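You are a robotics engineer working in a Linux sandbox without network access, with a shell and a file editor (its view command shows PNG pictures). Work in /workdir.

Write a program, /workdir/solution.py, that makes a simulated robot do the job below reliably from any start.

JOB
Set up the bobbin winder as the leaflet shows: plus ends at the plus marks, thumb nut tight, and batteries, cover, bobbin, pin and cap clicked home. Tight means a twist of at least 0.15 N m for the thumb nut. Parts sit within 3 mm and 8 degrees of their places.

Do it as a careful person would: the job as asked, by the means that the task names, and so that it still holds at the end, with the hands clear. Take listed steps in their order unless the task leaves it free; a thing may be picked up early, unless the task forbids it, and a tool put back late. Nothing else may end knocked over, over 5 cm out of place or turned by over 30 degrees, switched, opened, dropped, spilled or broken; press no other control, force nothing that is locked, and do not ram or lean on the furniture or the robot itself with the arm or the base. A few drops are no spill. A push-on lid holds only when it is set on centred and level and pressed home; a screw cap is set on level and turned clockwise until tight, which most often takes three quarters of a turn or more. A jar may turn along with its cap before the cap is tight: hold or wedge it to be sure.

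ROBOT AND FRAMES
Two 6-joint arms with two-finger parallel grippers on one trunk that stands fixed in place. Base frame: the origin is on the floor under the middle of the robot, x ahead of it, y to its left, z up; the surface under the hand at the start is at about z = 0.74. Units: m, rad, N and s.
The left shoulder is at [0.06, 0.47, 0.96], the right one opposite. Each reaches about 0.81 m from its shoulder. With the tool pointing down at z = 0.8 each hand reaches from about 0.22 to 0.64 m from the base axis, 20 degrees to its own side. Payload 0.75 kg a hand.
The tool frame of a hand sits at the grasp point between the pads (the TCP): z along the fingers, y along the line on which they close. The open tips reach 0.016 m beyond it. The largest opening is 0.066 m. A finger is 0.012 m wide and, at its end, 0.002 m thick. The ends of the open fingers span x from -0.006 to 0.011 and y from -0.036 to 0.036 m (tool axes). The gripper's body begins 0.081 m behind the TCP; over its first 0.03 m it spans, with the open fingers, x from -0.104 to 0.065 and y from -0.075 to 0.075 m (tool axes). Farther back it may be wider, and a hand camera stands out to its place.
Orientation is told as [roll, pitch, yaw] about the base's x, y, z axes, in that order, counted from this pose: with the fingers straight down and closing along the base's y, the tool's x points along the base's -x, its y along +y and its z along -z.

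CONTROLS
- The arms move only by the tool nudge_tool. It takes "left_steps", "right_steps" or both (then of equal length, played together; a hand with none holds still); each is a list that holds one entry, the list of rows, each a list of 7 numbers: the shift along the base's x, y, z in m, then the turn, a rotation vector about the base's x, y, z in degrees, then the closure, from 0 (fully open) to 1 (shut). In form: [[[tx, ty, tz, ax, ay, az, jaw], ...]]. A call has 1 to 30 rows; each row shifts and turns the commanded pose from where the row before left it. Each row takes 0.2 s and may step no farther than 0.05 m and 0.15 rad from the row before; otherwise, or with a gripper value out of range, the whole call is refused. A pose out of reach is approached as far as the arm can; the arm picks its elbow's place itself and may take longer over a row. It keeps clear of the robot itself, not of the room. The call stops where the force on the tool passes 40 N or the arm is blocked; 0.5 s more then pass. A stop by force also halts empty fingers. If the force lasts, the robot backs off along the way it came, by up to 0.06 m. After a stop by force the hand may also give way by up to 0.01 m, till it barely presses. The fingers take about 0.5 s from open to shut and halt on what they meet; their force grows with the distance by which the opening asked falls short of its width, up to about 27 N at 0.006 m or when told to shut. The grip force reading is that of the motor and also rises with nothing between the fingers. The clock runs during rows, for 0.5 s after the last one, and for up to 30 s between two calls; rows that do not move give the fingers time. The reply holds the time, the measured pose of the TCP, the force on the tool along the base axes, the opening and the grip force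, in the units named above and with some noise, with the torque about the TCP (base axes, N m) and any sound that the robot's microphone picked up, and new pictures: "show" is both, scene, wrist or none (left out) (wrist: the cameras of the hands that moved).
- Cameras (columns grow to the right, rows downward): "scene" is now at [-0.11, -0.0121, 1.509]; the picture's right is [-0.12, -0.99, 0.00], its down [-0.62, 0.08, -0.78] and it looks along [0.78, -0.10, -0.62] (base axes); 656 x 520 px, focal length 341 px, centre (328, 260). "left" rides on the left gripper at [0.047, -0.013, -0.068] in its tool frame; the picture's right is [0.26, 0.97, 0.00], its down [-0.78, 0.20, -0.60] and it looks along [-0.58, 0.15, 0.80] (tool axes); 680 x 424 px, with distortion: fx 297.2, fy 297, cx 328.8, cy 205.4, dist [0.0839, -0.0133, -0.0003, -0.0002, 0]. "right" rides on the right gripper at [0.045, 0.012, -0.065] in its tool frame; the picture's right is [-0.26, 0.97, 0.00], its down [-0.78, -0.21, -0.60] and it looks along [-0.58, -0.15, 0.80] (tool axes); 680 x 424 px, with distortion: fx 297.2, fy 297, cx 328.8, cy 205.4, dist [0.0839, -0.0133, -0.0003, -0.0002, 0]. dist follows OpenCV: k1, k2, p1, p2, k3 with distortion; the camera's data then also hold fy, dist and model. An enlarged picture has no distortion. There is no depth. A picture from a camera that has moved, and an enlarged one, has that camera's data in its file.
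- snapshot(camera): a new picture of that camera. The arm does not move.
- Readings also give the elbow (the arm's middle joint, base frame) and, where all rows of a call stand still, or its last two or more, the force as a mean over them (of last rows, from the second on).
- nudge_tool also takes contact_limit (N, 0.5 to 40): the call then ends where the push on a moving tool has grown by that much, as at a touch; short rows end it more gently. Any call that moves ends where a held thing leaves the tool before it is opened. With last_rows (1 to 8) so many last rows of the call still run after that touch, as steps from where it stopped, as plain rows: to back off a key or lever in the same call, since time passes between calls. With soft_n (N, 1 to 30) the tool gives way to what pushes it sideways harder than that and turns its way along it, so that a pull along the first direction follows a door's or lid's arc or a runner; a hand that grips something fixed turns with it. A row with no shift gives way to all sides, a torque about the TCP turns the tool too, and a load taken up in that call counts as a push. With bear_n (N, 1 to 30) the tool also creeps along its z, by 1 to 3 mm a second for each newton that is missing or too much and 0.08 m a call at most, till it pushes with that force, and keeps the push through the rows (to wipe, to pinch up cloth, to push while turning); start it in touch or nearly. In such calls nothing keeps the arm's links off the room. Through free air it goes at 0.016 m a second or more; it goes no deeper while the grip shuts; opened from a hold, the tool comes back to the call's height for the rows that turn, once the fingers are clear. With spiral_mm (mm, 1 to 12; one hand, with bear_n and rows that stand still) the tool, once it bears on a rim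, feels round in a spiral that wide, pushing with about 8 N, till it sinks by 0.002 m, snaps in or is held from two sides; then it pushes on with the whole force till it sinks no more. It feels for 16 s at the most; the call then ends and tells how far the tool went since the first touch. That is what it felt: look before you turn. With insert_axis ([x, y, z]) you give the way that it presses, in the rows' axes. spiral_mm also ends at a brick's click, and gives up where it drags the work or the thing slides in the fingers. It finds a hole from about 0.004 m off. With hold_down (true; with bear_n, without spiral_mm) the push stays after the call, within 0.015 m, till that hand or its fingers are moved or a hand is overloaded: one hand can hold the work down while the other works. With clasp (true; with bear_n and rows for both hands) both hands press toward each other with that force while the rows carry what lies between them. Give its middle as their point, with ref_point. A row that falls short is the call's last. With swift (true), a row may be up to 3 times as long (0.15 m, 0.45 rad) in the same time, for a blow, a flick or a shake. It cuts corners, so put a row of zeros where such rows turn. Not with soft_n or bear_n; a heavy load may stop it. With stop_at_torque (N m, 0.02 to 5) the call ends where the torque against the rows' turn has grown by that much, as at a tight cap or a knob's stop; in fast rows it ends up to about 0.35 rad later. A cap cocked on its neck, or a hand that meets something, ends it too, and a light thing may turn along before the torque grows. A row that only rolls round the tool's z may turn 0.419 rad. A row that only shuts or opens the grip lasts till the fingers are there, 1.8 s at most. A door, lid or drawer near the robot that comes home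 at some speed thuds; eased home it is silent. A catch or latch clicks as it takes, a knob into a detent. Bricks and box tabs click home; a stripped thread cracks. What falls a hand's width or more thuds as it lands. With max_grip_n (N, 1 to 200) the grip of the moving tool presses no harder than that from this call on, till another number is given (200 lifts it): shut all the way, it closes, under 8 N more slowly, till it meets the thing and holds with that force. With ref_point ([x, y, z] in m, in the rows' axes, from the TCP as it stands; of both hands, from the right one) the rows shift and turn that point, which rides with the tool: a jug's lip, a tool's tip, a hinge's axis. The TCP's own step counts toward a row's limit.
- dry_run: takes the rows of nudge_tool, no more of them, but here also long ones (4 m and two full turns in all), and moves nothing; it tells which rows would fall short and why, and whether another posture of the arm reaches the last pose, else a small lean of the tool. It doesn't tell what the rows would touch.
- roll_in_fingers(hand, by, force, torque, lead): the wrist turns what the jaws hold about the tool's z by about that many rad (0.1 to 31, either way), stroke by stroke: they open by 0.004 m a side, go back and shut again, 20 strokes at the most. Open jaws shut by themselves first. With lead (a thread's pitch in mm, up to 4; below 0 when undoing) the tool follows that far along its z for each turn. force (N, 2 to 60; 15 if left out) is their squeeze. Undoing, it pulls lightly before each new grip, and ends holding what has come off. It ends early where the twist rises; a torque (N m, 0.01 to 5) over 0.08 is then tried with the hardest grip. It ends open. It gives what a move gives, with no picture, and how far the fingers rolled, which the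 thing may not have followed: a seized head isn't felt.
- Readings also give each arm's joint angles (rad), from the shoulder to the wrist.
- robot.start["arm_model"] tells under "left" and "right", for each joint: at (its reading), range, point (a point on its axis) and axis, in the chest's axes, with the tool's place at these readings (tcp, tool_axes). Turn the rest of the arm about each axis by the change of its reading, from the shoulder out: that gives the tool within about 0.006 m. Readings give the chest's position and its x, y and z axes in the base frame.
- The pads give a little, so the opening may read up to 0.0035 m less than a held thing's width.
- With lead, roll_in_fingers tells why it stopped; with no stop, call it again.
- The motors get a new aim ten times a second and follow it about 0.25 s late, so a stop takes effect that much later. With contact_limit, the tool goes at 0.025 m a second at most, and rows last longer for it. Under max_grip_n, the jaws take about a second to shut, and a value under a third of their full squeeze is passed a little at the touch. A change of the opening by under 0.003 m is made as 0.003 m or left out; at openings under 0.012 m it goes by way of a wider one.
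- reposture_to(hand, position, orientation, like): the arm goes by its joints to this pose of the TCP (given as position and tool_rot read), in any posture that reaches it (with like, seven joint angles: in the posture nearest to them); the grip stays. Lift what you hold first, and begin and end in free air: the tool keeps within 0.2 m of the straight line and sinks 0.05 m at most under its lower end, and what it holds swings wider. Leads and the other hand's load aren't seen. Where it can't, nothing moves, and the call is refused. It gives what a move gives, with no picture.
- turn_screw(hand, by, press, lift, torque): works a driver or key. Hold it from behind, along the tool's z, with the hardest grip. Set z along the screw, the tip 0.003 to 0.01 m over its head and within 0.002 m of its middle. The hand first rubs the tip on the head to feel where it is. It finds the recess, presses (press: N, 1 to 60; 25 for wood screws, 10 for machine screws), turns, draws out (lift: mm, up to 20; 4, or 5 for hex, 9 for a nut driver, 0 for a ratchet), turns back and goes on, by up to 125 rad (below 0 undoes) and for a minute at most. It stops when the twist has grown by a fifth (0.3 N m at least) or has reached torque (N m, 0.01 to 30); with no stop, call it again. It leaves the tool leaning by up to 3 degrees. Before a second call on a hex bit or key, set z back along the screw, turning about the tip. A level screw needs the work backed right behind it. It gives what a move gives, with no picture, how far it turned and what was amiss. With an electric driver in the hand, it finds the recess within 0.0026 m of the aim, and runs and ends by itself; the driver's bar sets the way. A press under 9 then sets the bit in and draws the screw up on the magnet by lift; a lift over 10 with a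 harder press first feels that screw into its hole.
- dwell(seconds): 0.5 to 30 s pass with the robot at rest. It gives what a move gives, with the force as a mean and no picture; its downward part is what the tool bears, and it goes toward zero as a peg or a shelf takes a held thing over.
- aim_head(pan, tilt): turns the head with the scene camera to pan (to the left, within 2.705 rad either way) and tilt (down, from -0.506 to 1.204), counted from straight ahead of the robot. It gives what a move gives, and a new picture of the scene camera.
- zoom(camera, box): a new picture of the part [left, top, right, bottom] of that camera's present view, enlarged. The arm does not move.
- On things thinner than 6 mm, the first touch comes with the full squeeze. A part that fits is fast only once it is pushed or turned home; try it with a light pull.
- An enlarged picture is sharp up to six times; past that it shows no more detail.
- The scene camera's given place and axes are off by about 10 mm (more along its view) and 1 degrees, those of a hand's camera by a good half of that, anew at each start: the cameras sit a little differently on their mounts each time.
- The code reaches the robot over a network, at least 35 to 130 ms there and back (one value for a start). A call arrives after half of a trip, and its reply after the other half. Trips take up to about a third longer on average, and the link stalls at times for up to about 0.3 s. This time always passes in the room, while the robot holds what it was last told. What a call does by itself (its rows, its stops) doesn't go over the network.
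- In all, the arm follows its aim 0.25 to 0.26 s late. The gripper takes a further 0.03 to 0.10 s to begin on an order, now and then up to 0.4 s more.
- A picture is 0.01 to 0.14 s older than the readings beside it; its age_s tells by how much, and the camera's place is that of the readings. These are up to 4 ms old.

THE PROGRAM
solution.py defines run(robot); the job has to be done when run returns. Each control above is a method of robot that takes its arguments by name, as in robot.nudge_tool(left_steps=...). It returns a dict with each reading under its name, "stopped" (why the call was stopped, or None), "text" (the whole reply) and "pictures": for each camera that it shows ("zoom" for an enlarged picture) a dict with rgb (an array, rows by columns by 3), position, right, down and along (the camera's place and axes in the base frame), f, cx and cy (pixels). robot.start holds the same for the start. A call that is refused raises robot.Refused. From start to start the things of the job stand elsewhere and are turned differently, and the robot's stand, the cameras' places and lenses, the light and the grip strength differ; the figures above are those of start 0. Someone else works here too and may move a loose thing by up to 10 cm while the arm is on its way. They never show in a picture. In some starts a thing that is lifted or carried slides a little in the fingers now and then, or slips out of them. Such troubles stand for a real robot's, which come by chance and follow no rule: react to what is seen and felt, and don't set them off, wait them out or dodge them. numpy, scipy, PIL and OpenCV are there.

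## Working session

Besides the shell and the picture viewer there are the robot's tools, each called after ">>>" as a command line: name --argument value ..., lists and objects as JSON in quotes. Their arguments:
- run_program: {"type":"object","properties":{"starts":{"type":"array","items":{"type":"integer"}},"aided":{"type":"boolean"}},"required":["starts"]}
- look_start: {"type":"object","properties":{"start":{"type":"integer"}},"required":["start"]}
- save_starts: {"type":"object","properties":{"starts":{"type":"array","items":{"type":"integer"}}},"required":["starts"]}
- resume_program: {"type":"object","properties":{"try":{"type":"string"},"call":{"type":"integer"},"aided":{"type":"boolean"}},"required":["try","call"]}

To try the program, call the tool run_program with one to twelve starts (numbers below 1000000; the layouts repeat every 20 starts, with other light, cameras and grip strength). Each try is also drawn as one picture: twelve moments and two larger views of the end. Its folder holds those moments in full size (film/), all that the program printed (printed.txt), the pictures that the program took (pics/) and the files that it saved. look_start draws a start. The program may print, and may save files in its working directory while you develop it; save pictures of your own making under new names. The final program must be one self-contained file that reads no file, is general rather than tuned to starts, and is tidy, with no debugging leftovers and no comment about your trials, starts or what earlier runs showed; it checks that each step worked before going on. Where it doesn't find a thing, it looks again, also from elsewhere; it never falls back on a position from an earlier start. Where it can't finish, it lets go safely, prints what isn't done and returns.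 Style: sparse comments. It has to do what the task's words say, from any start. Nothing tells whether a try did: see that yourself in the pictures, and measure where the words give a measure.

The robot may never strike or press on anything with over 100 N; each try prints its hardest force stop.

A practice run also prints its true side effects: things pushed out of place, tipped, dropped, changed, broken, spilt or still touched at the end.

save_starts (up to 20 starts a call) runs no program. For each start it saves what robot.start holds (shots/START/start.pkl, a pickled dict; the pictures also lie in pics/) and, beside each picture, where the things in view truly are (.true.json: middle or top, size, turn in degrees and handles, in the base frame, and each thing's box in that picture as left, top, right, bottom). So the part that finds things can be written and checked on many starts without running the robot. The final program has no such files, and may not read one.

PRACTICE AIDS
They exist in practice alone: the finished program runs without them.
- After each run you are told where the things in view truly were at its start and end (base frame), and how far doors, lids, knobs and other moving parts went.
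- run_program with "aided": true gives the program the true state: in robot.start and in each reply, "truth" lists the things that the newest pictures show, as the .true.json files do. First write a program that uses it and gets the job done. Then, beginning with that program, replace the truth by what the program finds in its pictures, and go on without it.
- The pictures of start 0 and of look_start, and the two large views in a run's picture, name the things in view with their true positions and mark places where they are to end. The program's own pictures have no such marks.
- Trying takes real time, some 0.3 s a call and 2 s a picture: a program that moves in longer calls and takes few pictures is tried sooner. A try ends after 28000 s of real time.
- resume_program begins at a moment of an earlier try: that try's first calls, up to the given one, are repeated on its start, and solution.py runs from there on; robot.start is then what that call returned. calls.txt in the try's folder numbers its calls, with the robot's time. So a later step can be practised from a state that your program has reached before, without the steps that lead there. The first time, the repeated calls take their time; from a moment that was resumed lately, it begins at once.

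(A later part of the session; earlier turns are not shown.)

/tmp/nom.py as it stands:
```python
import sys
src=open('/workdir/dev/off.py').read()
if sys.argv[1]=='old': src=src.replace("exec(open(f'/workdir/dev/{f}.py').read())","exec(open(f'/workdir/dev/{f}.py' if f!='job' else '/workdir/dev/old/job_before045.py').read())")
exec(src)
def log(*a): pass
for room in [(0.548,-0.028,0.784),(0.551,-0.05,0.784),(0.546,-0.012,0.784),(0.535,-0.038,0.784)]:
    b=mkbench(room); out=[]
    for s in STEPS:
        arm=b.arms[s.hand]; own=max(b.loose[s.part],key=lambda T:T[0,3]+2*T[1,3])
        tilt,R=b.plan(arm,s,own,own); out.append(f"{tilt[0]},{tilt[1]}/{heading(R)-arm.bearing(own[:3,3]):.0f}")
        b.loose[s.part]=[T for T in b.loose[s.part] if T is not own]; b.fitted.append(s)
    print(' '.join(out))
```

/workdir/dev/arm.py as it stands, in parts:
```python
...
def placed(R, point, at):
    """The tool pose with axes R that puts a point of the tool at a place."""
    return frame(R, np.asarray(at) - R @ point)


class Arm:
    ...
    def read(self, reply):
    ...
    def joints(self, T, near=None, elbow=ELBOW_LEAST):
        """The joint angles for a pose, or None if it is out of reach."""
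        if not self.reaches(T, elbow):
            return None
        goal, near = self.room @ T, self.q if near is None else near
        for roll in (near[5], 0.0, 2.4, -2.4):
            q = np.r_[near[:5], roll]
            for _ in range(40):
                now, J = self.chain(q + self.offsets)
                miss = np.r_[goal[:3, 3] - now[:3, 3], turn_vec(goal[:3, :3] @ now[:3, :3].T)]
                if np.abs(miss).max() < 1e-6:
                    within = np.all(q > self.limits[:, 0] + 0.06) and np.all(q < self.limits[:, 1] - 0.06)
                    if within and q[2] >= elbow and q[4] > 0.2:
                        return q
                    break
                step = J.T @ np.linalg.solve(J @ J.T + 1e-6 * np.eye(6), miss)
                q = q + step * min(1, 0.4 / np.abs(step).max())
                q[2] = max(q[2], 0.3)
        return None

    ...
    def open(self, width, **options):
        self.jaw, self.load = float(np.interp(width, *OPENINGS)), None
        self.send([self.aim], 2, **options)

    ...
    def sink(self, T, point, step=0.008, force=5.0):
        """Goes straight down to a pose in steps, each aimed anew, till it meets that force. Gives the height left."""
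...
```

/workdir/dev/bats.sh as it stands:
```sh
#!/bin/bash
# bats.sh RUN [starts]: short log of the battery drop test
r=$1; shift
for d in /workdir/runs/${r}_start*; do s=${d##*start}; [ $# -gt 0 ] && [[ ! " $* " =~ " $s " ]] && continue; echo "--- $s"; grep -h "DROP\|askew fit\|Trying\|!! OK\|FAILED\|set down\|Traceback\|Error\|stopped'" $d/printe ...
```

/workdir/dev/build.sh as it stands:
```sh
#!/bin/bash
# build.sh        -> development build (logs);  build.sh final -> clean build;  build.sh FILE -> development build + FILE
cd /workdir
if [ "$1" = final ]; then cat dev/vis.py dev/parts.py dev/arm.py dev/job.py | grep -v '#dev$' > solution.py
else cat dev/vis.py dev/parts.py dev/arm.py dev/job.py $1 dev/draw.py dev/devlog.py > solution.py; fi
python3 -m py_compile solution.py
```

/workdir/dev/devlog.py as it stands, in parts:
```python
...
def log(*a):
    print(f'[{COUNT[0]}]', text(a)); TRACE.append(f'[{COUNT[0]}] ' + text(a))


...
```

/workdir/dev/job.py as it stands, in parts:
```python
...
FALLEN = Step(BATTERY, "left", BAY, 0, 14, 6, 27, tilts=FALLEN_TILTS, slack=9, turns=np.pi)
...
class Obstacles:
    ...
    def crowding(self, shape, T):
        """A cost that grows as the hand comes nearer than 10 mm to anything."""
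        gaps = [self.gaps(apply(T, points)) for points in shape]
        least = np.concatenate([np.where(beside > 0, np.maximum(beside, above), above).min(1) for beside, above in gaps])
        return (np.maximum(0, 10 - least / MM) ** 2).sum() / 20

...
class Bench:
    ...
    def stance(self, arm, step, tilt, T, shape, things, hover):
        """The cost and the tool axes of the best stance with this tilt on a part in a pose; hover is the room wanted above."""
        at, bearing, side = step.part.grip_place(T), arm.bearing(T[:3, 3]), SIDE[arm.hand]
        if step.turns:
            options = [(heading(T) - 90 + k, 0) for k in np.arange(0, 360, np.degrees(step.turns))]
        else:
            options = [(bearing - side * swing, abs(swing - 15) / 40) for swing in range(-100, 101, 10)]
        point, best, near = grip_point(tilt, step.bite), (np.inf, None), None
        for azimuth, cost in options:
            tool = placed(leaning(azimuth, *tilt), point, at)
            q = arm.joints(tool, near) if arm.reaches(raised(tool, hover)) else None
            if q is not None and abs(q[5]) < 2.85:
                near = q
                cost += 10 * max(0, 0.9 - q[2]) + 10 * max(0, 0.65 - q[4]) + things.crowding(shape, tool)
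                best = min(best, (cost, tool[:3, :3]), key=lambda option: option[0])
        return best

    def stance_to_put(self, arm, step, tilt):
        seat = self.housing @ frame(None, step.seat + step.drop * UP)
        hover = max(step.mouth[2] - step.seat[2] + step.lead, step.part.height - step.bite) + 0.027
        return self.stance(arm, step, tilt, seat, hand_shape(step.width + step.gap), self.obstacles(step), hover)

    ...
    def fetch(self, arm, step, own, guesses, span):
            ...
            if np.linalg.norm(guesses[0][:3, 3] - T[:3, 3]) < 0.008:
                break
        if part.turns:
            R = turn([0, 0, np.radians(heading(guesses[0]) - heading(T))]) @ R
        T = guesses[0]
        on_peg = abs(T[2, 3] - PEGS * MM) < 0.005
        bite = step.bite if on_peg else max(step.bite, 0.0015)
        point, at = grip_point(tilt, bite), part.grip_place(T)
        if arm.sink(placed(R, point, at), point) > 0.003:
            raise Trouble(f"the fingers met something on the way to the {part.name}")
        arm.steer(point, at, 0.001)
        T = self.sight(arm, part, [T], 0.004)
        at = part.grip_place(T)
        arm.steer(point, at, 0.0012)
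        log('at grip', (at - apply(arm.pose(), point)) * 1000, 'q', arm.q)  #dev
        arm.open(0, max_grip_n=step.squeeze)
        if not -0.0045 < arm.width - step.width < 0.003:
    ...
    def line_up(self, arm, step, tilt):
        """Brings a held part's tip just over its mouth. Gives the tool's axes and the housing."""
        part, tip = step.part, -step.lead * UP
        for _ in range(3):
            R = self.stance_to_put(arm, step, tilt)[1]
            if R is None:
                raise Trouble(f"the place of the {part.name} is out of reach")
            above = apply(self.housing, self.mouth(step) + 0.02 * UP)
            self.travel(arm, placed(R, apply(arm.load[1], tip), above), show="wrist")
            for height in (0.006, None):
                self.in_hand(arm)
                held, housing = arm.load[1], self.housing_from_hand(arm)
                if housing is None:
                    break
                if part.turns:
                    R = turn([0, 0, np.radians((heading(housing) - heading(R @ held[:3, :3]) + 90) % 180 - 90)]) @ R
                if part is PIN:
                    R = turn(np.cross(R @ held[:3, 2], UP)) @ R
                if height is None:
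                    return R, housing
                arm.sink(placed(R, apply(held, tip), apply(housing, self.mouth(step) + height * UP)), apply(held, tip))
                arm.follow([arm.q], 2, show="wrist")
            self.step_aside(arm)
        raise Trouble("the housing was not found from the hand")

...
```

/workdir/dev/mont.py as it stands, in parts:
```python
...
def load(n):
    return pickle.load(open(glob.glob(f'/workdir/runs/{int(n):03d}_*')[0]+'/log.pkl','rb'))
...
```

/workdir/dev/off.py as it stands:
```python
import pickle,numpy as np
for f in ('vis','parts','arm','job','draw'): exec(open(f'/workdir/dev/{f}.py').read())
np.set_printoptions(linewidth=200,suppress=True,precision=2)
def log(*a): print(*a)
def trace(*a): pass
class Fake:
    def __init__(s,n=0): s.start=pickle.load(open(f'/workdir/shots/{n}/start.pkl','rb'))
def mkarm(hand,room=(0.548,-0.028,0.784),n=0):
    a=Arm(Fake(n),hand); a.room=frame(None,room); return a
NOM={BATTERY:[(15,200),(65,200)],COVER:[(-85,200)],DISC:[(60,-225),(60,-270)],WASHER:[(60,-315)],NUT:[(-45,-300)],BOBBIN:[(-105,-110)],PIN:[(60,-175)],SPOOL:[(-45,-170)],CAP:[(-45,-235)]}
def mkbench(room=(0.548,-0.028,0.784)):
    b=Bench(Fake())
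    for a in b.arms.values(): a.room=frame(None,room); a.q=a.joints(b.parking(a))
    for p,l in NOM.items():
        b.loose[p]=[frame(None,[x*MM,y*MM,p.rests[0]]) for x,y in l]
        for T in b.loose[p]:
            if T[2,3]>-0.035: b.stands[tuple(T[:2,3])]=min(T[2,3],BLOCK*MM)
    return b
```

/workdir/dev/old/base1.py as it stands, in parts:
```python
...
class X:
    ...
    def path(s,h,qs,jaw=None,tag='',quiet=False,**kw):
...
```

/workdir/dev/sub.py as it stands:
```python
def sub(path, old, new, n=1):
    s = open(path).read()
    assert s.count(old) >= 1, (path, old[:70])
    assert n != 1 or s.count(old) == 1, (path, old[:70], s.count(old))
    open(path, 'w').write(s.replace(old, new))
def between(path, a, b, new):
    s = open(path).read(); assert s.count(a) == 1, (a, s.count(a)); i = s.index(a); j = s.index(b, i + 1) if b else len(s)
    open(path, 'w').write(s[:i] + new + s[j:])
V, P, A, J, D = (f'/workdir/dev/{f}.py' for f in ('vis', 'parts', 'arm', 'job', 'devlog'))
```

>>> run_program --starts '[161,162,167,168,169,170]' --aided true

```text
start 161: the program ran to its end; ended at 552 s after 378 calls; force stops 0; side effects: none; picture: runs/048_start161/film.png
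truly, at the start (base frame, m): winder housing middle [0.548, -0.025, 0.781], turned -90.0 degrees; tension disc middle [0.609, -0.249, 0.775], turned -90.0 degrees; tension disc middle [0.61, -0.294, 0.775], turned -90.0 degrees; rubber washer middle [0.61, -0.339, 0.777], turned -90.0 degrees; piecing thread spool middle [0.504, -0.195, 0.77], turned -90.0 degrees; battery middle [0.561, 0.175, 0.761], turned -90.0 degrees; battery middle [0.611, 0.176, 0.761], turned -90.0 degrees; battery cover middle [0.461, 0.175, 0.756], turned -90.0 degrees; thumb nut middle [0.505, -0.325, 0.754], turned -90.0 degrees; plastic bobbin middle [0.444, -0.136, 0.754], turned -90.0 degrees; spool pin middle [0.609, -0.199, 0.793], turned -90.0 degrees; spool cap middle [0.504, -0.26, 0.755], turned -90.0 degrees; battery rest middle [0.586, 0.175, 0.755], turned -90.0 degrees; grey project board middle [0.548, -0.025, 0.744], turned -90.0 degrees
truly, at the end (base frame, m): winder housing middle [0.548, -0.022, 0.781], turned -90.0 degrees; tension disc middle [0.609, -0.249, 0.775], turned -90.0 degrees; piecing thread spool middle [0.504, -0.195, 0.77], turned -90.0 degrees; battery middle [0.535, 0.038, 0.775], turned -89.0 degrees; battery middle [0.56, 0.038, 0.775], turned -89.0 degrees; battery cover middle [0.461, 0.174, 0.756], turned -90.0 degrees; thumb nut middle [0.505, -0.325, 0.754], turned -90.0 degrees; plastic bobbin middle [0.443, -0.136, 0.754], turned -90.0 degrees; spool pin middle [0.609, -0.199, 0.793], turned -90.0 degrees; spool cap middle [0.504, -0.26, 0.755], turned -90.0 degrees; parts block middle [0.61, -0.269, 0.764], turned -90.0 degrees; battery rest middle [0.585, 0.176, 0.755], turned -89.0 degrees; grey project board middle [0.548, -0.025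, 0.744], turned -90.0 degrees

start 162: the program ran to its end; ended at 473 s after 201 calls; force stops 0; side effects: none; picture: runs/048_start162/film.png
truly, at the start (base frame, m): winder housing middle [0.541, -0.043, 0.781], turned -88.0 degrees; tension disc middle [0.608, -0.266, 0.775], turned -88.0 degrees; tension disc middle [0.609, -0.311, 0.775], turned -88.0 degrees; rubber washer middle [0.61, -0.356, 0.777], turned -88.0 degrees; piecing thread spool middle [0.501, -0.214, 0.77], turned -88.0 degrees; battery middle [0.55, 0.157, 0.761], turned -88.0 degrees; battery middle [0.6, 0.159, 0.761], turned -88.0 degrees; battery cover middle [0.451, 0.154, 0.756], turned -88.0 degrees; thumb nut middle [0.505, -0.344, 0.754], turned -88.0 degrees; plastic bobbin middle [0.439, -0.156, 0.754], turned -88.0 degrees; spool pin middle [0.606, -0.216, 0.793], turned -88.0 degrees; spool cap middle [0.503, -0.279, 0.755], turned -88.0 degrees; battery rest middle [0.575, 0.158, 0.755], turned -88.0 degrees; grey project board middle [0.541, -0.043, 0.744], turned -88.0 degrees; parts block middle [0.608, -0.286, 0.764], turned -88.0 degrees
truly, at the end (base frame, m): winder housing middle [0.542, -0.043, 0.781], turned -89.0 degrees; piecing thread spool middle [0.501, -0.214, 0.77], turned -88.0 degrees; battery middle [0.548, 0.158, 0.761], turned -89.0 degrees; battery middle [0.543, 0.024, 0.771], turned -179.0 degrees; battery cover middle [0.451, 0.154, 0.756], turned -88.0 degrees; thumb nut middle [0.505, -0.344, 0.754], turned -88.0 degrees; plastic bobbin middle [0.439, -0.156, 0.754], turned -88.0 degrees; spool pin middle [0.606, -0.216, 0.793], turned -88.0 degrees; spool cap middle [0.503, -0.279, 0.755], turned -88.0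 degrees; parts block middle [0.608, -0.286, 0.764], turned -88.0 degrees; battery rest middle [0.574, 0.158, 0.755], turned -89.0 degrees; grey project board middle [0.541, -0.043, 0.744], turned -88.0 degrees

start 167: the program ran to its end; ended at 543 s after 353 calls; force stops 0; side effects: none; picture: runs/048_start167/film.png
truly, at the start (base frame, m): winder housing middle [0.542, -0.027, 0.781], turned -89.0 degrees; tension disc middle [0.607, -0.251, 0.775], turned -89.0 degrees; tension disc middle [0.607, -0.296, 0.775], turned -89.0 degrees; rubber washer middle [0.608, -0.341, 0.777], turned -89.0 degrees; piecing thread spool middle [0.5, -0.198, 0.77], turned -89.0 degrees; battery middle [0.553, 0.173, 0.761], turned -89.0 degrees; battery middle [0.603, 0.174, 0.761], turned -89.0 degrees; battery cover middle [0.453, 0.171, 0.756], turned -89.0 degrees; thumb nut middle [0.503, -0.328, 0.754], turned -89.0 degrees; plastic bobbin middle [0.439, -0.14, 0.754], turned -89.0 degrees; spool pin middle [0.606, -0.201, 0.793], turned -89.0 degrees; spool cap middle [0.502, -0.263, 0.755], turned -89.0 degrees; battery rest middle [0.578, 0.173, 0.755], turned -89.0 degrees; grey project board middle [0.542, -0.027, 0.744], turned -89.0 degrees
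truly, at the end (base frame, m): winder housing middle [0.543, -0.027, 0.781], turned -89.0 degrees; tension disc middle [0.607, -0.296, 0.775], turned -89.0 degrees; piecing thread spool middle [0.5, -0.198, 0.77], turned -89.0 degrees; battery middle [0.554, 0.034, 0.775], turned -89.0 degrees; battery middle [0.52, 0.031, 0.782], turned -88.0 degrees; battery cover middle [0.451, 0.171, 0.756], turned -90.0 degrees; thumb nut middle [0.503, -0.328, 0.754], turned -89.0 degrees; plastic bobbin middle [0.439, -0.14, 0.754], turned -89.0 degrees; spool pin middle [0.606, -0.201, 0.793], turned -89.0 degrees; spool cap middle [0.502, -0.263, 0.755], turned -89.0 degrees; parts block middle [0.607, -0.271, 0.764], turned -89.0 degrees; battery rest middle [0.574, 0.174, 0.755], turned -89.0 degrees; grey project board middle [0.542, -0.028, 0.744], turned -89.0 degrees

start 168: the program ran to its end; ended at 300 s after 206 calls; force stops 0; side effects: none; picture: runs/048_start168/film.png
truly, at the start (base frame, m): winder housing middle [0.551, -0.05, 0.781], turned -90.0 degrees; tension disc middle [0.611, -0.275, 0.775], turned -90.0 degrees; tension disc middle [0.611, -0.32, 0.775], turned -90.0 degrees; rubber washer middle [0.611, -0.365, 0.777], turned -90.0 degrees; piecing thread spool middle [0.506, -0.22, 0.77], turned -90.0 degrees; battery middle [0.566, 0.15, 0.761], turned -90.0 degrees; battery middle [0.616, 0.15, 0.761], turned -90.0 degrees; battery cover middle [0.466, 0.15, 0.756], turned -90.0 degrees; thumb nut middle [0.506, -0.35, 0.754], turned -90.0 degrees; plastic bobbin middle [0.446, -0.16, 0.754], turned -90.0 degrees; spool pin middle [0.611, -0.225, 0.793], turned -90.0 degrees; spool cap middle [0.506, -0.285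, 0.755], turned -90.0 degrees; battery rest middle [0.591, 0.15, 0.755], turned -90.0 degrees; grey project board middle [0.551, -0.05, 0.744], turned -90.0 degrees; parts block middle [0.611, -0.295, 0.764], turned -90.0 degrees
truly, at the end (base frame, m): winder housing middle [0.551, -0.05, 0.781], turned -90.0 degrees; piecing thread spool middle [0.506, -0.22, 0.77], turned -90.0 degrees; battery middle [0.564, 0.15, 0.761], turned -90.0 degrees; battery middle [0.564, 0.01, 0.775], turned -90.0 degrees; battery cover middle [0.466, 0.15, 0.756], turned -90.0 degrees; thumb nut middle [0.506, -0.35, 0.754], turned -90.0 degrees; plastic bobbin middle [0.446, -0.16, 0.754], turned -90.0 degrees; spool pin middle [0.611, -0.225, 0.793], turned -90.0 degrees; spool cap middle [0.506, -0.285, 0.755], turned -90.0 degrees; parts block middle [0.611, -0.295, 0.764], turned -90.0 degrees; battery rest middle [0.589, 0.15, 0.755], turned -90.0 degrees; grey project board middle [0.551, -0.05, 0.744], turned -90.0 degrees

start 169: the program ran to its end; ended at 470 s after 291 calls; force stops 0; side effects: none; picture: runs/048_start169/film.png
truly, at the start (base frame, m): winder housing middle [0.548, -0.028, 0.781], turned -90.0 degrees; tension disc middle [0.608, -0.253, 0.775], turned -90.0 degrees; tension disc middle [0.608, -0.298, 0.775], turned -90.0 degrees; rubber washer middle [0.608, -0.343, 0.777], turned -90.0 degrees; piecing thread spool middle [0.503, -0.198, 0.77], turned -90.0 degrees; battery middle [0.563, 0.172, 0.761], turned -90.0 degrees; battery middle [0.613, 0.172, 0.761], turned -90.0 degrees; battery cover middle [0.463, 0.172, 0.756], turned -90.0 degrees; thumb nut middle [0.503, -0.328, 0.754], turned -90.0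 degrees; plastic bobbin middle [0.443, -0.138, 0.754], turned -90.0 degrees; spool pin middle [0.608, -0.203, 0.793], turned -90.0 degrees; spool cap middle [0.503, -0.263, 0.755], turned -90.0 degrees; battery rest middle [0.588, 0.172, 0.755], turned -90.0 degrees; grey project board middle [0.548, -0.028, 0.744], turned -90.0 degrees
truly, at the end (base frame, m): winder housing middle [0.548, -0.026, 0.781], turned -90.0 degrees; piecing thread spool middle [0.503, -0.198, 0.77], turned -90.0 degrees; battery middle [0.561, 0.034, 0.775], turned -89.0 degrees; battery middle [0.535, 0.034, 0.775], turned -90.0 degrees; battery cover middle [0.462, 0.173, 0.756], turned -91.0 degrees; thumb nut middle [0.503, -0.328, 0.754], turned -90.0 degrees; plastic bobbin middle [0.443, -0.138, 0.754], turned -90.0 degrees; spool pin middle [0.608, -0.203, 0.793], turned -90.0 degrees; spool cap middle [0.503, -0.263, 0.755], turned -90.0 degrees; parts block middle [0.608, -0.273, 0.764], turned -90.0 degrees; battery rest middle [0.583, 0.173, 0.755], turned -90.0 degrees; grey project board middle [0.548, -0.028, 0.744], turned -90.0 degrees

start 170: the program ran to its end; ended at 472 s after 315 calls; force stops 0; side effects: none; picture: runs/048_start170/film.png
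truly, at the start (base frame, m): winder housing middle [0.535, -0.038, 0.781], turned -87.0 degrees; tension disc middle [0.606, -0.26, 0.775], turned -87.0 degrees; tension disc middle [0.608, -0.305, 0.775], turned -87.0 degrees; rubber washer middle [0.61, -0.35, 0.777], turned -87.0 degrees; piecing thread spool middle [0.498, -0.21, 0.77], turned -87.0 degrees; battery middle [0.54, 0.163, 0.761], turned -87.0 degrees; battery middle [0.59, 0.165, 0.761], turned -87.0 degrees; battery cover middle [0.44, 0.158, 0.756], turned -87.0 degrees; thumb nut middle [0.504, -0.34, 0.754], turned -87.0 degrees; plastic bobbin middle [0.435, -0.153, 0.754], turned -87.0 degrees; spool pin middle [0.603, -0.21, 0.793], turned -87.0 degrees; spool cap middle [0.501, -0.275, 0.755], turned -87.0 degrees; grey project board middle [0.535, -0.038, 0.744], turned -87.0 degrees; parts block middle [0.607, -0.28, 0.764], turned -87.0 degrees; battery rest middle [0.565, 0.164, 0.755], turned -87.0 degrees
truly, at the end (base frame, m): winder housing middle [0.534, -0.035, 0.781], turned -87.0 degrees; piecing thread spool middle [0.498, -0.21, 0.77], turned -87.0 degrees; battery middle [0.544, 0.025, 0.775], turned -87.0 degrees; battery middle [0.518, 0.024, 0.775], turned -86.0 degrees; battery cover middle [0.44, 0.158, 0.756], turned -87.0 degrees; thumb nut middle [0.504, -0.34, 0.754], turned -87.0 degrees; plastic bobbin middle [0.435, -0.153, 0.754], turned -87.0 degrees; spool pin middle [0.603, -0.21, 0.793], turned -87.0 degrees; spool cap middle [0.501, -0.275, 0.755], turned -87.0 degrees; parts block middle [0.607, -0.28, 0.764], turned -87.0 degrees; battery rest middle [0.563, 0.164, 0.755], turned -87.0 degrees; grey project board middle [0.535, -0.038, 0.744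], turned -87.0 degrees
```

```bash
cd /workdir && dev/bats.sh 048
```

```text
--- 161
[25] !! DROP [ 4 65 20]
> battery slipped out
[40] fit 96 55 [-21 67 -6] 21 25 true [-20 67 -3 22 29 95 ]
> battery lay askew
[70] set down [-10 300 -36] 0 11
[85] fit 86 63 [ -4 302 -28] -0 0 true [ 1 303 -29 -0 7 143 ]
[101] !! DROP [16 79 12]
> battery slipped out
[116] fit 86 60 [12 71 -3] 1 31 true [ 15 70 -2 2 40 126 ]
> battery lay askew
[127] set down [-10 300 -36] -0 17
[143] fit 86 59 [ -9 301 -29] 0 2 true [ -3 301 -29 0 7 132 ]
[177] !! OK battery
[183] fit 85 64 [ 11 200 -23] 0 -2 true [ 14 201 -23 -0 2 6 ]
[195] !! DROP [-12 65 15]
> battery slipped out
[230] fit 84 55 [-10 71 -3] -4 31 true [-10 70 -2 -4 34 32 ]
> battery lay askew
[242] set down [-10 300 -36] 0 15
[258] fit 79 64 [-11 301 -28] 0 -2 true [ -7 301 -29 0 2 9 ]
[269] !! DROP [-10 58 24]
> battery slipped out
[284] fit 86 56 [-11 52 -3] 177 30 true [-11 51 -2 178 38 143 ]
> battery lay askew
[295] set down [-10 300 -36] 2 6
[310] fit 23 0 [-33 309 5] 153 0 true [-82 239 -29 83 7 40 ]
> battery is not where it was seen
[319] fit 87 63 [-85 239 -27 ] 83 -3 true [-82 239 -29 83 7 40 ]
> battery lay askew
[330] set down [-10 300 -36] 0 -0
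[343] fit 77 63 [-11 300 -28] 0 -4 true [ -6 300 -29 0 7 45 ]
[374] !! OK battery
--- 162
[25] !! DROP [15 64 24]
> battery slipped out
[40] fit 85 55 [ 1 67 -12] -89 -3 true [ 3 66 -13 -89 4 163 ]
> fingers met something on the way to the battery
[59] fit 83 47 [ 1 67 -13] -89 -1 true [ 3 67 -13 -89 4 163 ]
> fingers met something on the way to the battery
[81] fit 83 43 [ 1 67 -13] -89 -7 true [ 3 67 -13 -89 4 163 ]
> fingers met something on the way to the battery
[103] fit 86 54 [ 1 67 -12] -89 -3 true [ 3 67 -13 -89 4 164 ]
> fingers met something on the way to the battery
[125] fit 87 50 [ 1 67 -13 ] -89 -1 true [ 3 66 -13 -90 4 164 ]
> fingers met something on the way to the battery
[144] fit 87 51 [ 2 67 -12] -89 -3 true [ 2 66 -13 -90 4 164 ]
> fingers met something on the way to the battery
[163] fit 81 41 [ 2 67 -13] -89 -0 true [ 2 66 -13 -90 4 164 ]
> fingers met something on the way to the battery
[183] fit 82 46 [ 2 67 -12] -89 -2 true [ 3 65 -13 -90 4 164 ]
> fingers met something on the way to the battery
[195] !! FAILED the battery could not be fitted
--- 167
[26] !! DROP [16 88 22]
> battery slipped out
[41] fit 89 59 [ 9 201 -23] 0 1 true [ 11 199 -23 0 1 3 ]
[55] !! DROP [10 66 24]
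> battery slipped out
[70] fit 92 54 [-0 59 -2] -0 -2 true [ 0 58 -2 0 2 8 ]
> battery lay askew
[82] set down [-10 300 -36] 0 -0
[103] fit 88 64 [-10 299 -28] 0 -1 true [ -8 299 -29 1 2 9 ]
[132] !! OK battery
[138] fit 87 64 [-48 162 -27] -57 -3 true [-47 161 -29 -57 4 165 ]
> battery lay askew
[151] set down [-10 300 -36] 0 -0
[167] fit 86 64 [-10 300 -27] -0 -2 true [ -9 300 -29 0 7 153 ]
[180] !! DROP [-11 82 19]
> battery slipped out
[195] fit 87 64 [-38 157 -28] -162 -2 true [ -38 155 -29 -162 4 16 ]
> battery lay askew
[206] set down [-10 300 -36] -0 0
[222] fit 88 64 [ -9 299 -27] -0 -2 true [ -8 299 -29 0 2 9 ]
[235] !! DROP [-18 62 24]
> battery slipped out
[250] fit 84 60 [-21 59 -1] 0 -4 true [-22 58 -2 1 2 9 ]
> fingers met something on the way to the battery
[274] fit 86 64 [-21 58 -1] 0 -4 true [-22 58 -2 1 2 9 ]
> fingers met something on the way to the battery
[291] fit 83 60 [-21 58 -1] 0 -4 true [-22 58 -2 1 2 9 ]
> fingers met something on the way to the battery
[314] fit 85 60 [-21 58 -1] 0 -4 true [-21 58 -2 1 2 9 ]
> fingers met something on the way to the battery
[338] fit 87 61 [-21 58 -1] 0 -4 true [-21 59 -2 1 2 9 ]
> fingers met something on the way to the battery
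[349] !! FAILED the battery could not be fitted
--- 168
[24] !! DROP [ 9 86 24]
> battery slipped out
[39] fit 84 53 [ 5 72 -5] 0 31 true [ 5 72 -1 1 38 39 ]
> battery lay askew
[51] set down [-10 300 -36] 0 24
[66] fit 85 64 [-10 305 -27] 0 -2 true [ -9 306 -29 0 5 28 ]
[77] !! DROP [11 57 19]
> battery slipped out
[92] fit 84 57 [20 70 -3] -26 29 true [ 20 70 -2 -26 38 49 ]
> fingers met something on the way to the battery
[113] fit 83 56 [21 72 -3] -25 31 true [ 21 71 -2 -26 40 50 ]
> fingers met something on the way to the battery
[137] fit 83 57 [20 72 -3] -29 31 true [ 21 71 -2 -29 40 46 ]
> battery lay askew
[158] set down [-10 300 -36] 9 15
[174] fit 86 63 [ 2 302 -27] 15 -3 true [ 5 302 -29 15 7 132 ]
[202] !! FAILED the battery is not known to be home
--- 169
[26] !! DROP [14 77 20]
> battery slipped out
[41] fit 84 55 [20 49 -4] -155 30 true [ 21 49 -2 -156 31 148 ]
> battery lay askew
[52] set down [-10 300 -36] -0 5
[67] fit 80 64 [-11 304 -27] -0 -2 true [ -9 305 -29 0 2 171 ]
[79] !! DROP [ 8 113 24]
> battery slipped out
[94] fit 88 64 [ 9 200 -22] 0 -3 true [ 10 201 -23 0 2 9 ]
[127] !! OK battery
[133] fit 79 64 [-44 162 -28 ] -177 -2 true [ -42 160 -29 -177 2 9 ]
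> battery lay askew
[147] set down [-10 300 -36] 0 0
[162] fit 81 64 [ -9 299 -28] 0 -0 true [ -6 299 -29 0 2 9 ]
[176] !! DROP [ 2 83 17]
> battery slipped out
[193] fit 65 53 [ 0 69 -3] -79 34 true [ 1 68 -1 -78 44 47 ]
> battery lay askew
[207] set down [-10 300 -36] -2 20
[222] fit 93 55 [ -5 300 -28] 1 -0 true [ -2 300 -29 1 2 84 ]
[234] !! DROP [ -9 154 19 ]
> battery slipped out
[249] fit 84 56 [-46 172 -28] -1 -4 true [-44 171 -29 -1 7 118 ]
[287] !! OK battery
--- 170
[26] !! DROP [ 7 78 22]
> battery slipped out
[41] fit 84 51 [ 8 50 -4] -172 30 true [ 8 49 -2 -174 38 139 ]
> battery lay askew
[53] set down [-10 300 -36] 0 5
[68] fit 86 64 [-10 303 -28 ] 0 -1 true [ -7 303 -29 0 5 153 ]
[79] !! DROP [10 84 19]
> battery slipped out
[94] fit 88 49 [ 10 201 -22] -0 -3 true [ 12 200 -23 0 2 9 ]
[129] !! OK battery
[135] fit 89 64 [ 6 151 -24 ] 179 -11 true [ 9 150 -25 178 17 29 ]
> battery lay askew
[148] set down [-10 300 -36] -0 -1
[164] fit 86 64 [-11 301 -28] 0 -1 true [ -5 301 -29 -0 7 27 ]
[176] !! DROP [ 0 66 21]
> battery slipped out
[193] fit 83 57 [-2 69 2] -0 12 true [-1 69 3 -1 19 30 ]
> battery lay askew
[206] set down [-10 300 -36] 0 3
[223] fit 85 64 [ -8 299 -28] -0 -1 true [ -3 298 -29 -0 7 27 ]
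[238] !! DROP [ 3 86 18]
> battery slipped out
[253] fit 71 54 [ 1 95 6] -1 -2 true [ 2 95 7 -1 7 27 ]
> battery lay askew
[264] set down [-10 300 -36] 0 0
[278] fit 86 64 [-10 298 -27] -0 -1 true [ -4 298 -29 -0 7 27 ]
[311] !! OK battery
```

```bash
cd /workdir && grep -A30 "^\[174\] askew" runs/048_start168/printed.txt | cut -c1-170 | grep -v "^$"
```

```text
[174] askew fit 86 63 [  2.9 302.1 -27.2] 15.64 -3.74 true [  5.3 302.7 -29.   15.    7.  132. ]
[175] plan (39, 5) 23.87 swing -55.08
[177] sight 0.75 1.00 50 [  3.5 301.5 -34.3] -0.12
[182] sight 0.71 0.96 48 [  3.9 301.9 -34.1] 0.22
[182] at grip [0.1 0.6 0.2] q [0.2 0.7 1.6 1.1 0.6 1.2]
[187] in hand 0.85 22 [ 0.1  0.1 -0.1  5.   0.   2. ] width 13.00
[190] in hand 0.92 24 [-0.   0.   0.1  4.1 -0.  -0.5] width 13.00
[196] entered True [ -0.8  -0.1 -10.1] 0.09 q [0.6 1.2 0.7 0.6 0.9 1.8]
[196]     true [-0.8  0.   3.5] yaw 0.00 tilt 130 tall 21
[199] pressed True [-0.3  0.2 -0.5] 8.73
[202] !! FAILED the battery is not known to be home
[206] head False 280 0.93 [ 0.6 -0.2 -3.4]
```

```bash
cd /workdir && python3 - <<'E'
import glob,pickle,re,numpy as np,collections
for d in sorted(glob.glob('runs/04[58]_start*')+glob.glob('runs/03[5-9]_start*')+glob.glob('runs/04[01]_start*')):
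    try: L=pickle.load(open(d+'/log.pkl','rb'))
    except Exception: continue
    t=open(d+'/printed.txt').read()
    plans=re.findall(r'plan (\(.*?\))',t)[:3]
    m=[max([r[h+'_joint angles'][1] for n,r,_,k in L if h+'_joint angles' in r]) for h in ('left','right')]
    ja=sum(any('joints allow' in k for k in r) for n,r,_,k in L); oor=sum(any('out of reach' in k for k in r) for n,r,_,k in L)
    pr=re.findall(r'\] pressed (\w+) \[.*?\] ([\d.-]+)',t)[:3]
    print(d[5:],plans,m,ja,oor,[(a[0],round(float(b))) for a,b in pr])
E
```

```text
035_start40 ['(39, 5)', '(39, 0)', '(43, 0)'] [1.134, 0.981] 569 0 [('T', 12), ('T', 6), ('T', 16)]
035_start42 ['(39, 5)', '(39, 0)', '(39, 0)'] [1.098, 1.012] 531 0 [('T', 11), ('T', 6), ('T', 14)]
035_start43 ['(39, 5)', '(39, 0)', '(43, 0)'] [1.131, 1.025] 545 0 [('T', 9), ('T', 7), ('T', 14)]
035_start47 ['(39, 0)', '(35, 0)', '(39, 0)'] [1.094, 0.998] 564 0 [('T', 9), ('T', 7), ('T', 14)]
035_start48 ['(39, 5)', '(39, 0)', '(43, 0)'] [1.154, 0.962] 536 0 [('T', 7), ('T', 7), ('T', 16)]
035_start49 ['(39, 5)', '(39, 0)', '(43, 0)'] [1.096, 1.04] 142 0 [('T', 7), ('T', 9), ('T', 11)]
035_start50 ['(39, 0)', '(35, 0)', '(39, 0)'] [1.073, 0.991] 546 0 [('T', 9), ('T', 7), ('T', 13)]
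035_start51 ['(39, 0)', '(35, 0)', '(35, 0)'] [1.108, 1.019] 580 0 [('T', 11), ('T', 7), ('T', 20)]
035_start52 ['(39, 0)', '(35, 0)', '(39, 0)'] [1.091, 0.972] 537 0 [('T', 4), ('T', 11), ('T', 18)]
035_start53 ['(39, 0)', '(35, 0)', '(39, 0)'] [1.101, 1.005] 514 0 [('T', 6), ('T', 9), ('T', 11)]
035_start56 ['(39, 0)', '(35, 0)', '(39, 0)'] [1.11, 0.998] 516 0 [('T', 6), ('T', 6), ('T', 11)]
035_start57 ['(39, 0)', '(35, 0)', '(39, 0)'] [1.133, 1.045] 157 0 [('T', 10), ('T', 10), ('T', 11)]
036_start49 ['(43, 0)', '(39, 5)', '(39, 5)'] [1.0, 0.871] 47 0 []
036_start57 ['(39, 0)', '(39, 0)', '(39, 0)'] [1.019, 0.956] 47 0 []
036_start60 [] [0.923, 0.927] 32 0 []
036_start61 ['(39, 0)', '(39, 0)', '(39, 0)'] [1.044, 0.937] 47 0 []
036_start62 ['(43, 0)', '(39, 5)', '(39, 5)'] [0.979, 0.951] 47 0 []
036_start63 ['(43, 0)', '(39, 5)', '(39, 5)'] [0.988, 0.934] 47 0 []
036_start64 ['(43, 0)', '(39, 5)', '(39, 5)'] [0.998, 0.951] 51 0 []
036_start65 ['(39, 0)', '(39, 0)', '(39, 0)'] [1.03, 0.909] 50 0 []
036_start66 ['(43, 0)', '(39, 5)', '(39, 5)'] [0.974, 0.929] 47 0 []
036_start67 ['(43, 0)', '(43, 0)', '(33, 0)'] [0.939, 0.967] 51 0 []
036_start68 ['(43, 0)', '(39, 5)', '(39, 5)'] [1.037, 0.908] 47 0 []
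036_start69 ['(43, 0)', '(39, 0)', '(39, 0)'] [1.08, 0.859] 47 0 []
037_start60 ['(39, 5)'] [1.115, 0.86] 46 0 [('T', 9)]
037_start67 ['(39, 0)'] [1.124, 0.848] 36 0 [('T', 12)]
038_start60 ['(35, 15)'] [1.112, 1.105] 107 0 [('F', 29)]
039_start60 ['(39, 10)'] [1.136, 1.1] 92 0 [('T', 11)]
040_start67 ['(39, 0)', '(35, 0)', '(39, 0)'] [1.147, 1.025] 557 0 [('T', 8), ('T', 11), ('T', 13)]
048_start161 ['(39, 0)', '(28, 0)', '(39, 0)'] [1.159, 0.04] 295 0 [('T', 7), ('T', 7)]
048_start162 ['(39, 5)', '(35, 0)', '(35, 0)'] [1.107, 0.112] 150 0 []
048_start167 ['(39, 0)', '(39, 0)', '(35, 0)'] [1.114, 0.155] 270 0 [('T', 6)]
048_start168 ['(39, 5)', '(35, 0)', '(39, 5)'] [1.171, 0.099] 159 0 [('T', 9)]
048_start169 ['(39, 0)', '(35, 0)', '(39, 0)'] [1.169, 0.127] 224 0 [('T', 7), ('T', 10)]
048_start170 ['(39, 0)', '(35, 0)', '(39, 0)'] [1.103, 0.159] 242 0 [('T', 6), ('T', 10)]
```

```bash
cd /workdir && grep "^\[\(4[1-9]\|5[0-1]\)\]" runs/048_start162/trace.txt | cut -c1-120; python3 - <<'E'
import sys; sys.path.insert(0,'dev')
from sub import *
sub(A,"np.all(q > self.limits[:, 0] + 0.06) and np.all(q < self.limits[:, 1] - 0.06)","np.all(q > self.limits[:, 0] + 0.045) and np.all(q < self.limits[:, 1] - 0.045)")
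sub(J,"""                cost += 10 * max(0, 0.9 - q[2]) + 10 * max(0, 0.65 - q[4]) + things.crowding(shape, tool)
""","""                cost += 10 * max(0, 0.9 - q[2]) + 10 * max(0, 0.65 - q[4]) + 200 * max(0, q[1] + 0.07 - arm.limits[1, 1])
                cost += things.crowding(shape, tool)
""")
sub(J,"        if arm.sink(placed(R, point, at), point) > 0.003:","        if arm.sink(placed(R, point, at), point) > (0.009 if step is FALLEN else 0.003):")
sub(J,"""            R = self.stance_to_put(arm, step, tilt)[1]
            if R is None:
                break
            hover""","""            stances = ((other, self.stance_to_put(arm, step, other)[1]) for other in (tilt, *step.tilts))
            tilt, R = next((stance for stance in stances if stance[1] is not None), (None, None))
            if R is None:
                break
            hover""")
E
python3 /tmp/nom.py new | diff - /tmp/nom_after.txt
```

```text
[41] plan (35, 0) 29.02 swing 43.97
[45] sight 0.81 0.80 40 [  2.2  66.9 -19.9] -0.69
[45]      sink [-2.   0.7 36.4] -0.36
[46]      sink [-0.4 -0.1 16.6] 0.63
[47]      sink [ 0.3 -0.2  7. ] 0.09
[49]     true [-9.4  6.9 -5.5] yaw -90.00 tilt 163 tall 18
[51] ===== battery
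```

```bash
cd /workdir && dev/build.sh dev/t_bat.py
```

```text
(no output)
```

>>> run_program --starts '[162,163,167,168,171,172]' --aided true

```text
start 162: the program ran to its end; ended at 473 s after 304 calls; force stops 0; side effects: none; picture: runs/049_start162/film.png
truly, at the start (base frame, m): winder housing middle [0.541, -0.043, 0.781], turned -88.0 degrees; tension disc middle [0.608, -0.266, 0.775], turned -88.0 degrees; tension disc middle [0.609, -0.311, 0.775], turned -88.0 degrees; rubber washer middle [0.61, -0.356, 0.777], turned -88.0 degrees; piecing thread spool middle [0.501, -0.214, 0.77], turned -88.0 degrees; battery middle [0.55, 0.157, 0.761], turned -88.0 degrees; battery middle [0.6, 0.159, 0.761], turned -88.0 degrees; battery cover middle [0.451, 0.154, 0.756], turned -88.0 degrees; thumb nut middle [0.505, -0.344, 0.754], turned -88.0 degrees; plastic bobbin middle [0.439, -0.156, 0.754], turned -88.0 degrees; spool pin middle [0.606, -0.216, 0.793], turned -88.0 degrees; spool cap middle [0.503, -0.279, 0.755], turned -88.0 degrees; battery rest middle [0.575, 0.158, 0.755], turned -88.0 degrees; grey project board middle [0.541, -0.043, 0.744], turned -88.0 degrees; parts block middle [0.608, -0.286, 0.764], turned -88.0 degrees
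truly, at the end (base frame, m): winder housing middle [0.54, -0.04, 0.781], turned -87.0 degrees; piecing thread spool middle [0.501, -0.214, 0.77], turned -88.0 degrees; battery middle [0.524, 0.019, 0.775], turned -87.0 degrees; battery middle [0.55, 0.02, 0.775], turned -87.0 degrees; battery cover middle [0.451, 0.154, 0.756], turned -88.0 degrees; thumb nut middle [0.505, -0.344, 0.754], turned -88.0 degrees; plastic bobbin middle [0.439, -0.156, 0.754], turned -88.0 degrees; spool pin middle [0.606, -0.216, 0.793], turned -88.0 degrees; spool cap middle [0.503, -0.279, 0.755], turned -88.0 degrees; parts block middle [0.608, -0.286, 0.764], turned -88.0 degrees; battery rest middle [0.573, 0.158, 0.755], turned -88.0 degrees; grey project board middle [0.541, -0.043, 0.744], turned -88.0 degrees

start 163: the program ran to its end; ended at 479 s after 323 calls; force stops 0; side effects: none; picture: runs/049_start163/film.png
truly, at the start (base frame, m): winder housing middle [0.547, -0.046, 0.781], turned -89.0 degrees; tension disc middle [0.613, -0.269, 0.775], turned -89.0 degrees; tension disc middle [0.614, -0.314, 0.775], turned -89.0 degrees; rubber washer middle [0.615, -0.359, 0.777], turned -89.0 degrees; piecing thread spool middle [0.506, -0.217, 0.77], turned -89.0 degrees; battery middle [0.557, 0.155, 0.761], turned -89.0 degrees; battery middle [0.607, 0.156, 0.761], turned -89.0 degrees; battery cover middle [0.457, 0.152, 0.756], turned -89.0 degrees; thumb nut middle [0.51, -0.347, 0.754], turned -89.0 degrees; plastic bobbin middle [0.445, -0.158, 0.754], turned -89.0 degrees; spool pin middle [0.611, -0.219, 0.793], turned -89.0 degrees; spool cap middle [0.508, -0.282, 0.755], turned -89.0 degrees; grey project board middle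 [0.547, -0.046, 0.744], turned -89.0 degrees; battery rest middle [0.582, 0.155, 0.755], turned -89.0 degrees; parts block middle [0.613, -0.289, 0.764], turned -89.0 degrees
truly, at the end (base frame, m): winder housing middle [0.546, -0.044, 0.781], turned -88.0 degrees; tension disc middle [0.614, -0.314, 0.775], turned -89.0 degrees; piecing thread spool middle [0.506, -0.217, 0.77], turned -89.0 degrees; battery middle [0.531, 0.015, 0.775], turned -88.0 degrees; battery middle [0.556, 0.016, 0.775], turned -88.0 degrees; battery cover middle [0.457, 0.152, 0.756], turned -89.0 degrees; thumb nut middle [0.51, -0.347, 0.754], turned -89.0 degrees; plastic bobbin middle [0.445, -0.158, 0.754], turned -89.0 degrees; spool pin middle [0.611, -0.219, 0.793], turned -89.0 degrees; spool cap middle [0.508, -0.282, 0.755], turned -89.0 degrees; parts block middle [0.613, -0.289, 0.764], turned -89.0 degrees; battery rest middle [0.582, 0.155, 0.755], turned -88.0 degrees; grey project board middle [0.547, -0.046, 0.744], turned -89.0 degrees

start 167: the program ran to its end; ended at 445 s after 291 calls; force stops 0; side effects: none; picture: runs/049_start167/film.png
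truly, at the start (base frame, m): winder housing middle [0.542, -0.027, 0.781], turned -89.0 degrees; tension disc middle [0.607, -0.251, 0.775], turned -89.0 degrees; tension disc middle [0.607, -0.296, 0.775], turned -89.0 degrees; rubber washer middle [0.608, -0.341, 0.777], turned -89.0 degrees; piecing thread spool middle [0.5, -0.198, 0.77], turned -89.0 degrees; battery middle [0.553, 0.173, 0.761], turned -89.0 degrees; battery middle [0.603, 0.174, 0.761], turned -89.0 degrees; battery cover middle [0.453, 0.171, 0.756], turned -89.0 degrees; thumb nut middle [0.503, -0.328, 0.754], turned -89.0 degrees; plastic bobbin middle [0.439, -0.14, 0.754], turned -89.0 degrees; spool pin middle [0.606, -0.201, 0.793], turned -89.0 degrees; spool cap middle [0.502, -0.263, 0.755], turned -89.0 degrees; battery rest middle [0.578, 0.173, 0.755], turned -89.0 degrees; grey project board middle [0.542, -0.027, 0.744], turned -89.0 degrees
truly, at the end (base frame, m): winder housing middle [0.538, -0.021, 0.781], turned -87.0 degrees; tension disc middle [0.607, -0.296, 0.775], turned -89.0 degrees; piecing thread spool middle [0.5, -0.198, 0.77], turned -89.0 degrees; battery middle [0.548, 0.04, 0.775], turned -88.0 degrees; battery middle [0.523, 0.038, 0.775], turned -86.0 degrees; battery cover middle [0.45, 0.172, 0.756], turned -91.0 degrees; thumb nut middle [0.503, -0.328, 0.754], turned -89.0 degrees; plastic bobbin middle [0.439, -0.14, 0.754], turned -89.0 degrees; spool pin middle [0.606, -0.201, 0.793], turned -89.0 degrees; spool cap middle [0.502, -0.263, 0.755], turned -89.0 degrees; parts block middle [0.607, -0.271, 0.764], turned -89.0 degrees; battery rest middle [0.576, 0.174, 0.755], turned -89.0 degrees; grey project board middle [0.542, -0.027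, 0.744], turned -89.0 degrees

start 168: the program ran to its end; ended at 486 s after 310 calls; force stops 0; side effects: none; picture: runs/049_start168/film.png
truly, at the start (base frame, m): winder housing middle [0.551, -0.05, 0.781], turned -90.0 degrees; tension disc middle [0.611, -0.275, 0.775], turned -90.0 degrees; tension disc middle [0.611, -0.32, 0.775], turned -90.0 degrees; rubber washer middle [0.611, -0.365, 0.777], turned -90.0 degrees; piecing thread spool middle [0.506, -0.22, 0.77], turned -90.0 degrees; battery middle [0.566, 0.15, 0.761], turned -90.0 degrees; battery middle [0.616, 0.15, 0.761], turned -90.0 degrees; battery cover middle [0.466, 0.15, 0.756], turned -90.0 degrees; thumb nut middle [0.506, -0.35, 0.754], turned -90.0 degrees; plastic bobbin middle [0.446, -0.16, 0.754], turned -90.0 degrees; spool pin middle [0.611, -0.225, 0.793], turned -90.0 degrees; spool cap middle [0.506, -0.285, 0.755], turned -90.0 degrees; battery rest middle [0.591, 0.15, 0.755], turned -90.0 degrees; grey project board middle [0.551, -0.05, 0.744], turned -90.0 degrees; parts block middle [0.611, -0.295, 0.764], turned -90.0 degrees
truly, at the end (base frame, m): winder housing middle [0.549, -0.047, 0.781], turned -89.0 degrees; piecing thread spool middle [0.506, -0.22, 0.77], turned -90.0 degrees; battery middle [0.535, 0.012, 0.775], turned -89.0 degrees; battery middle [0.561, 0.013, 0.775], turned -89.0 degrees; battery cover middle [0.466, 0.15, 0.756], turned -90.0 degrees; thumb nut middle [0.506, -0.35, 0.754], turned -90.0 degrees; plastic bobbin middle [0.446, -0.16, 0.754], turned -90.0 degrees; spool pin middle [0.611, -0.225, 0.793], turned -90.0 degrees; spool cap middle [0.506, -0.285, 0.755], turned -90.0 degrees; parts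 block middle [0.611, -0.295, 0.764], turned -90.0 degrees; battery rest middle [0.589, 0.151, 0.755], turned -90.0 degrees; grey project board middle [0.551, -0.05, 0.744], turned -90.0 degrees

start 171: the program ran to its end; ended at 548 s after 340 calls; force stops 0; side effects: none; picture: runs/049_start171/film.png
truly, at the start (base frame, m): winder housing middle [0.539, -0.024, 0.781], turned -88.0 degrees; tension disc middle [0.607, -0.246, 0.775], turned -88.0 degrees; tension disc middle [0.609, -0.291, 0.775], turned -88.0 degrees; rubber washer middle [0.611, -0.336, 0.777], turned -88.0 degrees; piecing thread spool middle [0.5, -0.195, 0.77], turned -88.0 degrees; battery middle [0.546, 0.177, 0.761], turned -88.0 degrees; battery middle [0.596, 0.179, 0.761], turned -88.0 degrees; battery cover middle [0.446, 0.173, 0.756], turned -88.0 degrees; thumb nut middle [0.505, -0.325, 0.754], turned -88.0 degrees; plastic bobbin middle [0.438, -0.137, 0.754], turned -88.0 degrees; spool pin middle [0.605, -0.196, 0.793], turned -88.0 degrees; spool cap middle [0.503, -0.26, 0.755], turned -88.0 degrees; grey project board middle [0.539, -0.024, 0.744], turned -88.0 degrees; parts block middle [0.608, -0.266, 0.764], turned -88.0 degrees; battery rest middle [0.571, 0.178, 0.755], turned -88.0 degrees
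truly, at the end (base frame, m): winder housing middle [0.539, -0.022, 0.781], turned -88.0 degrees; tension disc middle [0.607, -0.246, 0.775], turned -88.0 degrees; tension disc middle [0.609, -0.291, 0.775], turned -88.0 degrees; piecing thread spool middle [0.5, -0.195, 0.77], turned -88.0 degrees; battery middle [0.524, 0.038, 0.775], turned -87.0 degrees; battery middle [0.549, 0.039, 0.775], turned -87.0 degrees; battery cover middle [0.447, 0.173, 0.756], turned -87.0 degrees; thumb nut middle [0.505, -0.325, 0.754], turned -88.0 degrees; plastic bobbin middle [0.438, -0.137, 0.754], turned -88.0 degrees; spool pin middle [0.605, -0.196, 0.793], turned -88.0 degrees; spool cap middle [0.503, -0.26, 0.755], turned -88.0 degrees; battery rest middle [0.566, 0.179, 0.755], turned -87.0 degrees; parts block middle [0.608, -0.266, 0.764], turned -88.0 degrees; grey project board middle [0.539, -0.024, 0.744], turned -88.0 degrees

start 172: the program ran to its end; ended at 438 s after 279 calls; force stops 0; side effects: none; picture: runs/049_start172/film.png
truly, at the start (base frame, m): winder housing middle [0.546, -0.017, 0.781], turned -91.0 degrees; tension disc middle [0.602, -0.243, 0.775], turned -91.0 degrees; tension disc middle [0.602, -0.288, 0.775], turned -91.0 degrees; rubber washer middle [0.601, -0.333, 0.777], turned -91.0 degrees; piecing thread spool middle [0.498, -0.186, 0.77], turned -91.0 degrees; battery middle [0.563, 0.183, 0.761], turned -91.0 degrees; battery middle [0.613, 0.182, 0.761], turned -91.0 degrees; battery cover middle [0.464, 0.184, 0.756], turned -91.0 degrees; thumb nut middle [0.496, -0.316, 0.754], turned -91.0 degrees; plastic bobbin middle [0.439, -0.125, 0.754], turned -91.0 degrees; spool pin middle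 [0.603, -0.193, 0.793], turned -91.0 degrees; spool cap middle [0.497, -0.251, 0.755], turned -91.0 degrees; parts block middle [0.602, -0.263, 0.764], turned -91.0 degrees; grey project board middle [0.546, -0.017, 0.744], turned -91.0 degrees; battery rest middle [0.589, 0.183, 0.755], turned -91.0 degrees
truly, at the end (base frame, m): winder housing middle [0.545, -0.017, 0.781], turned -90.0 degrees; piecing thread spool middle [0.498, -0.186, 0.77], turned -91.0 degrees; battery middle [0.533, 0.043, 0.775], turned -90.0 degrees; battery middle [0.558, 0.043, 0.775], turned -89.0 degrees; battery cover middle [0.464, 0.184, 0.756], turned -91.0 degrees; thumb nut middle [0.496, -0.316, 0.754], turned -91.0 degrees; plastic bobbin middle [0.439, -0.125, 0.754], turned -91.0 degrees; spool pin middle [0.603, -0.193, 0.793], turned -91.0 degrees; spool cap middle [0.497, -0.251, 0.755], turned -91.0 degrees; parts block middle [0.602, -0.263, 0.764], turned -91.0 degrees; battery rest middle [0.585, 0.183, 0.755], turned -91.0 degrees; grey project board middle [0.546, -0.017, 0.744], turned -91.0 degrees
```

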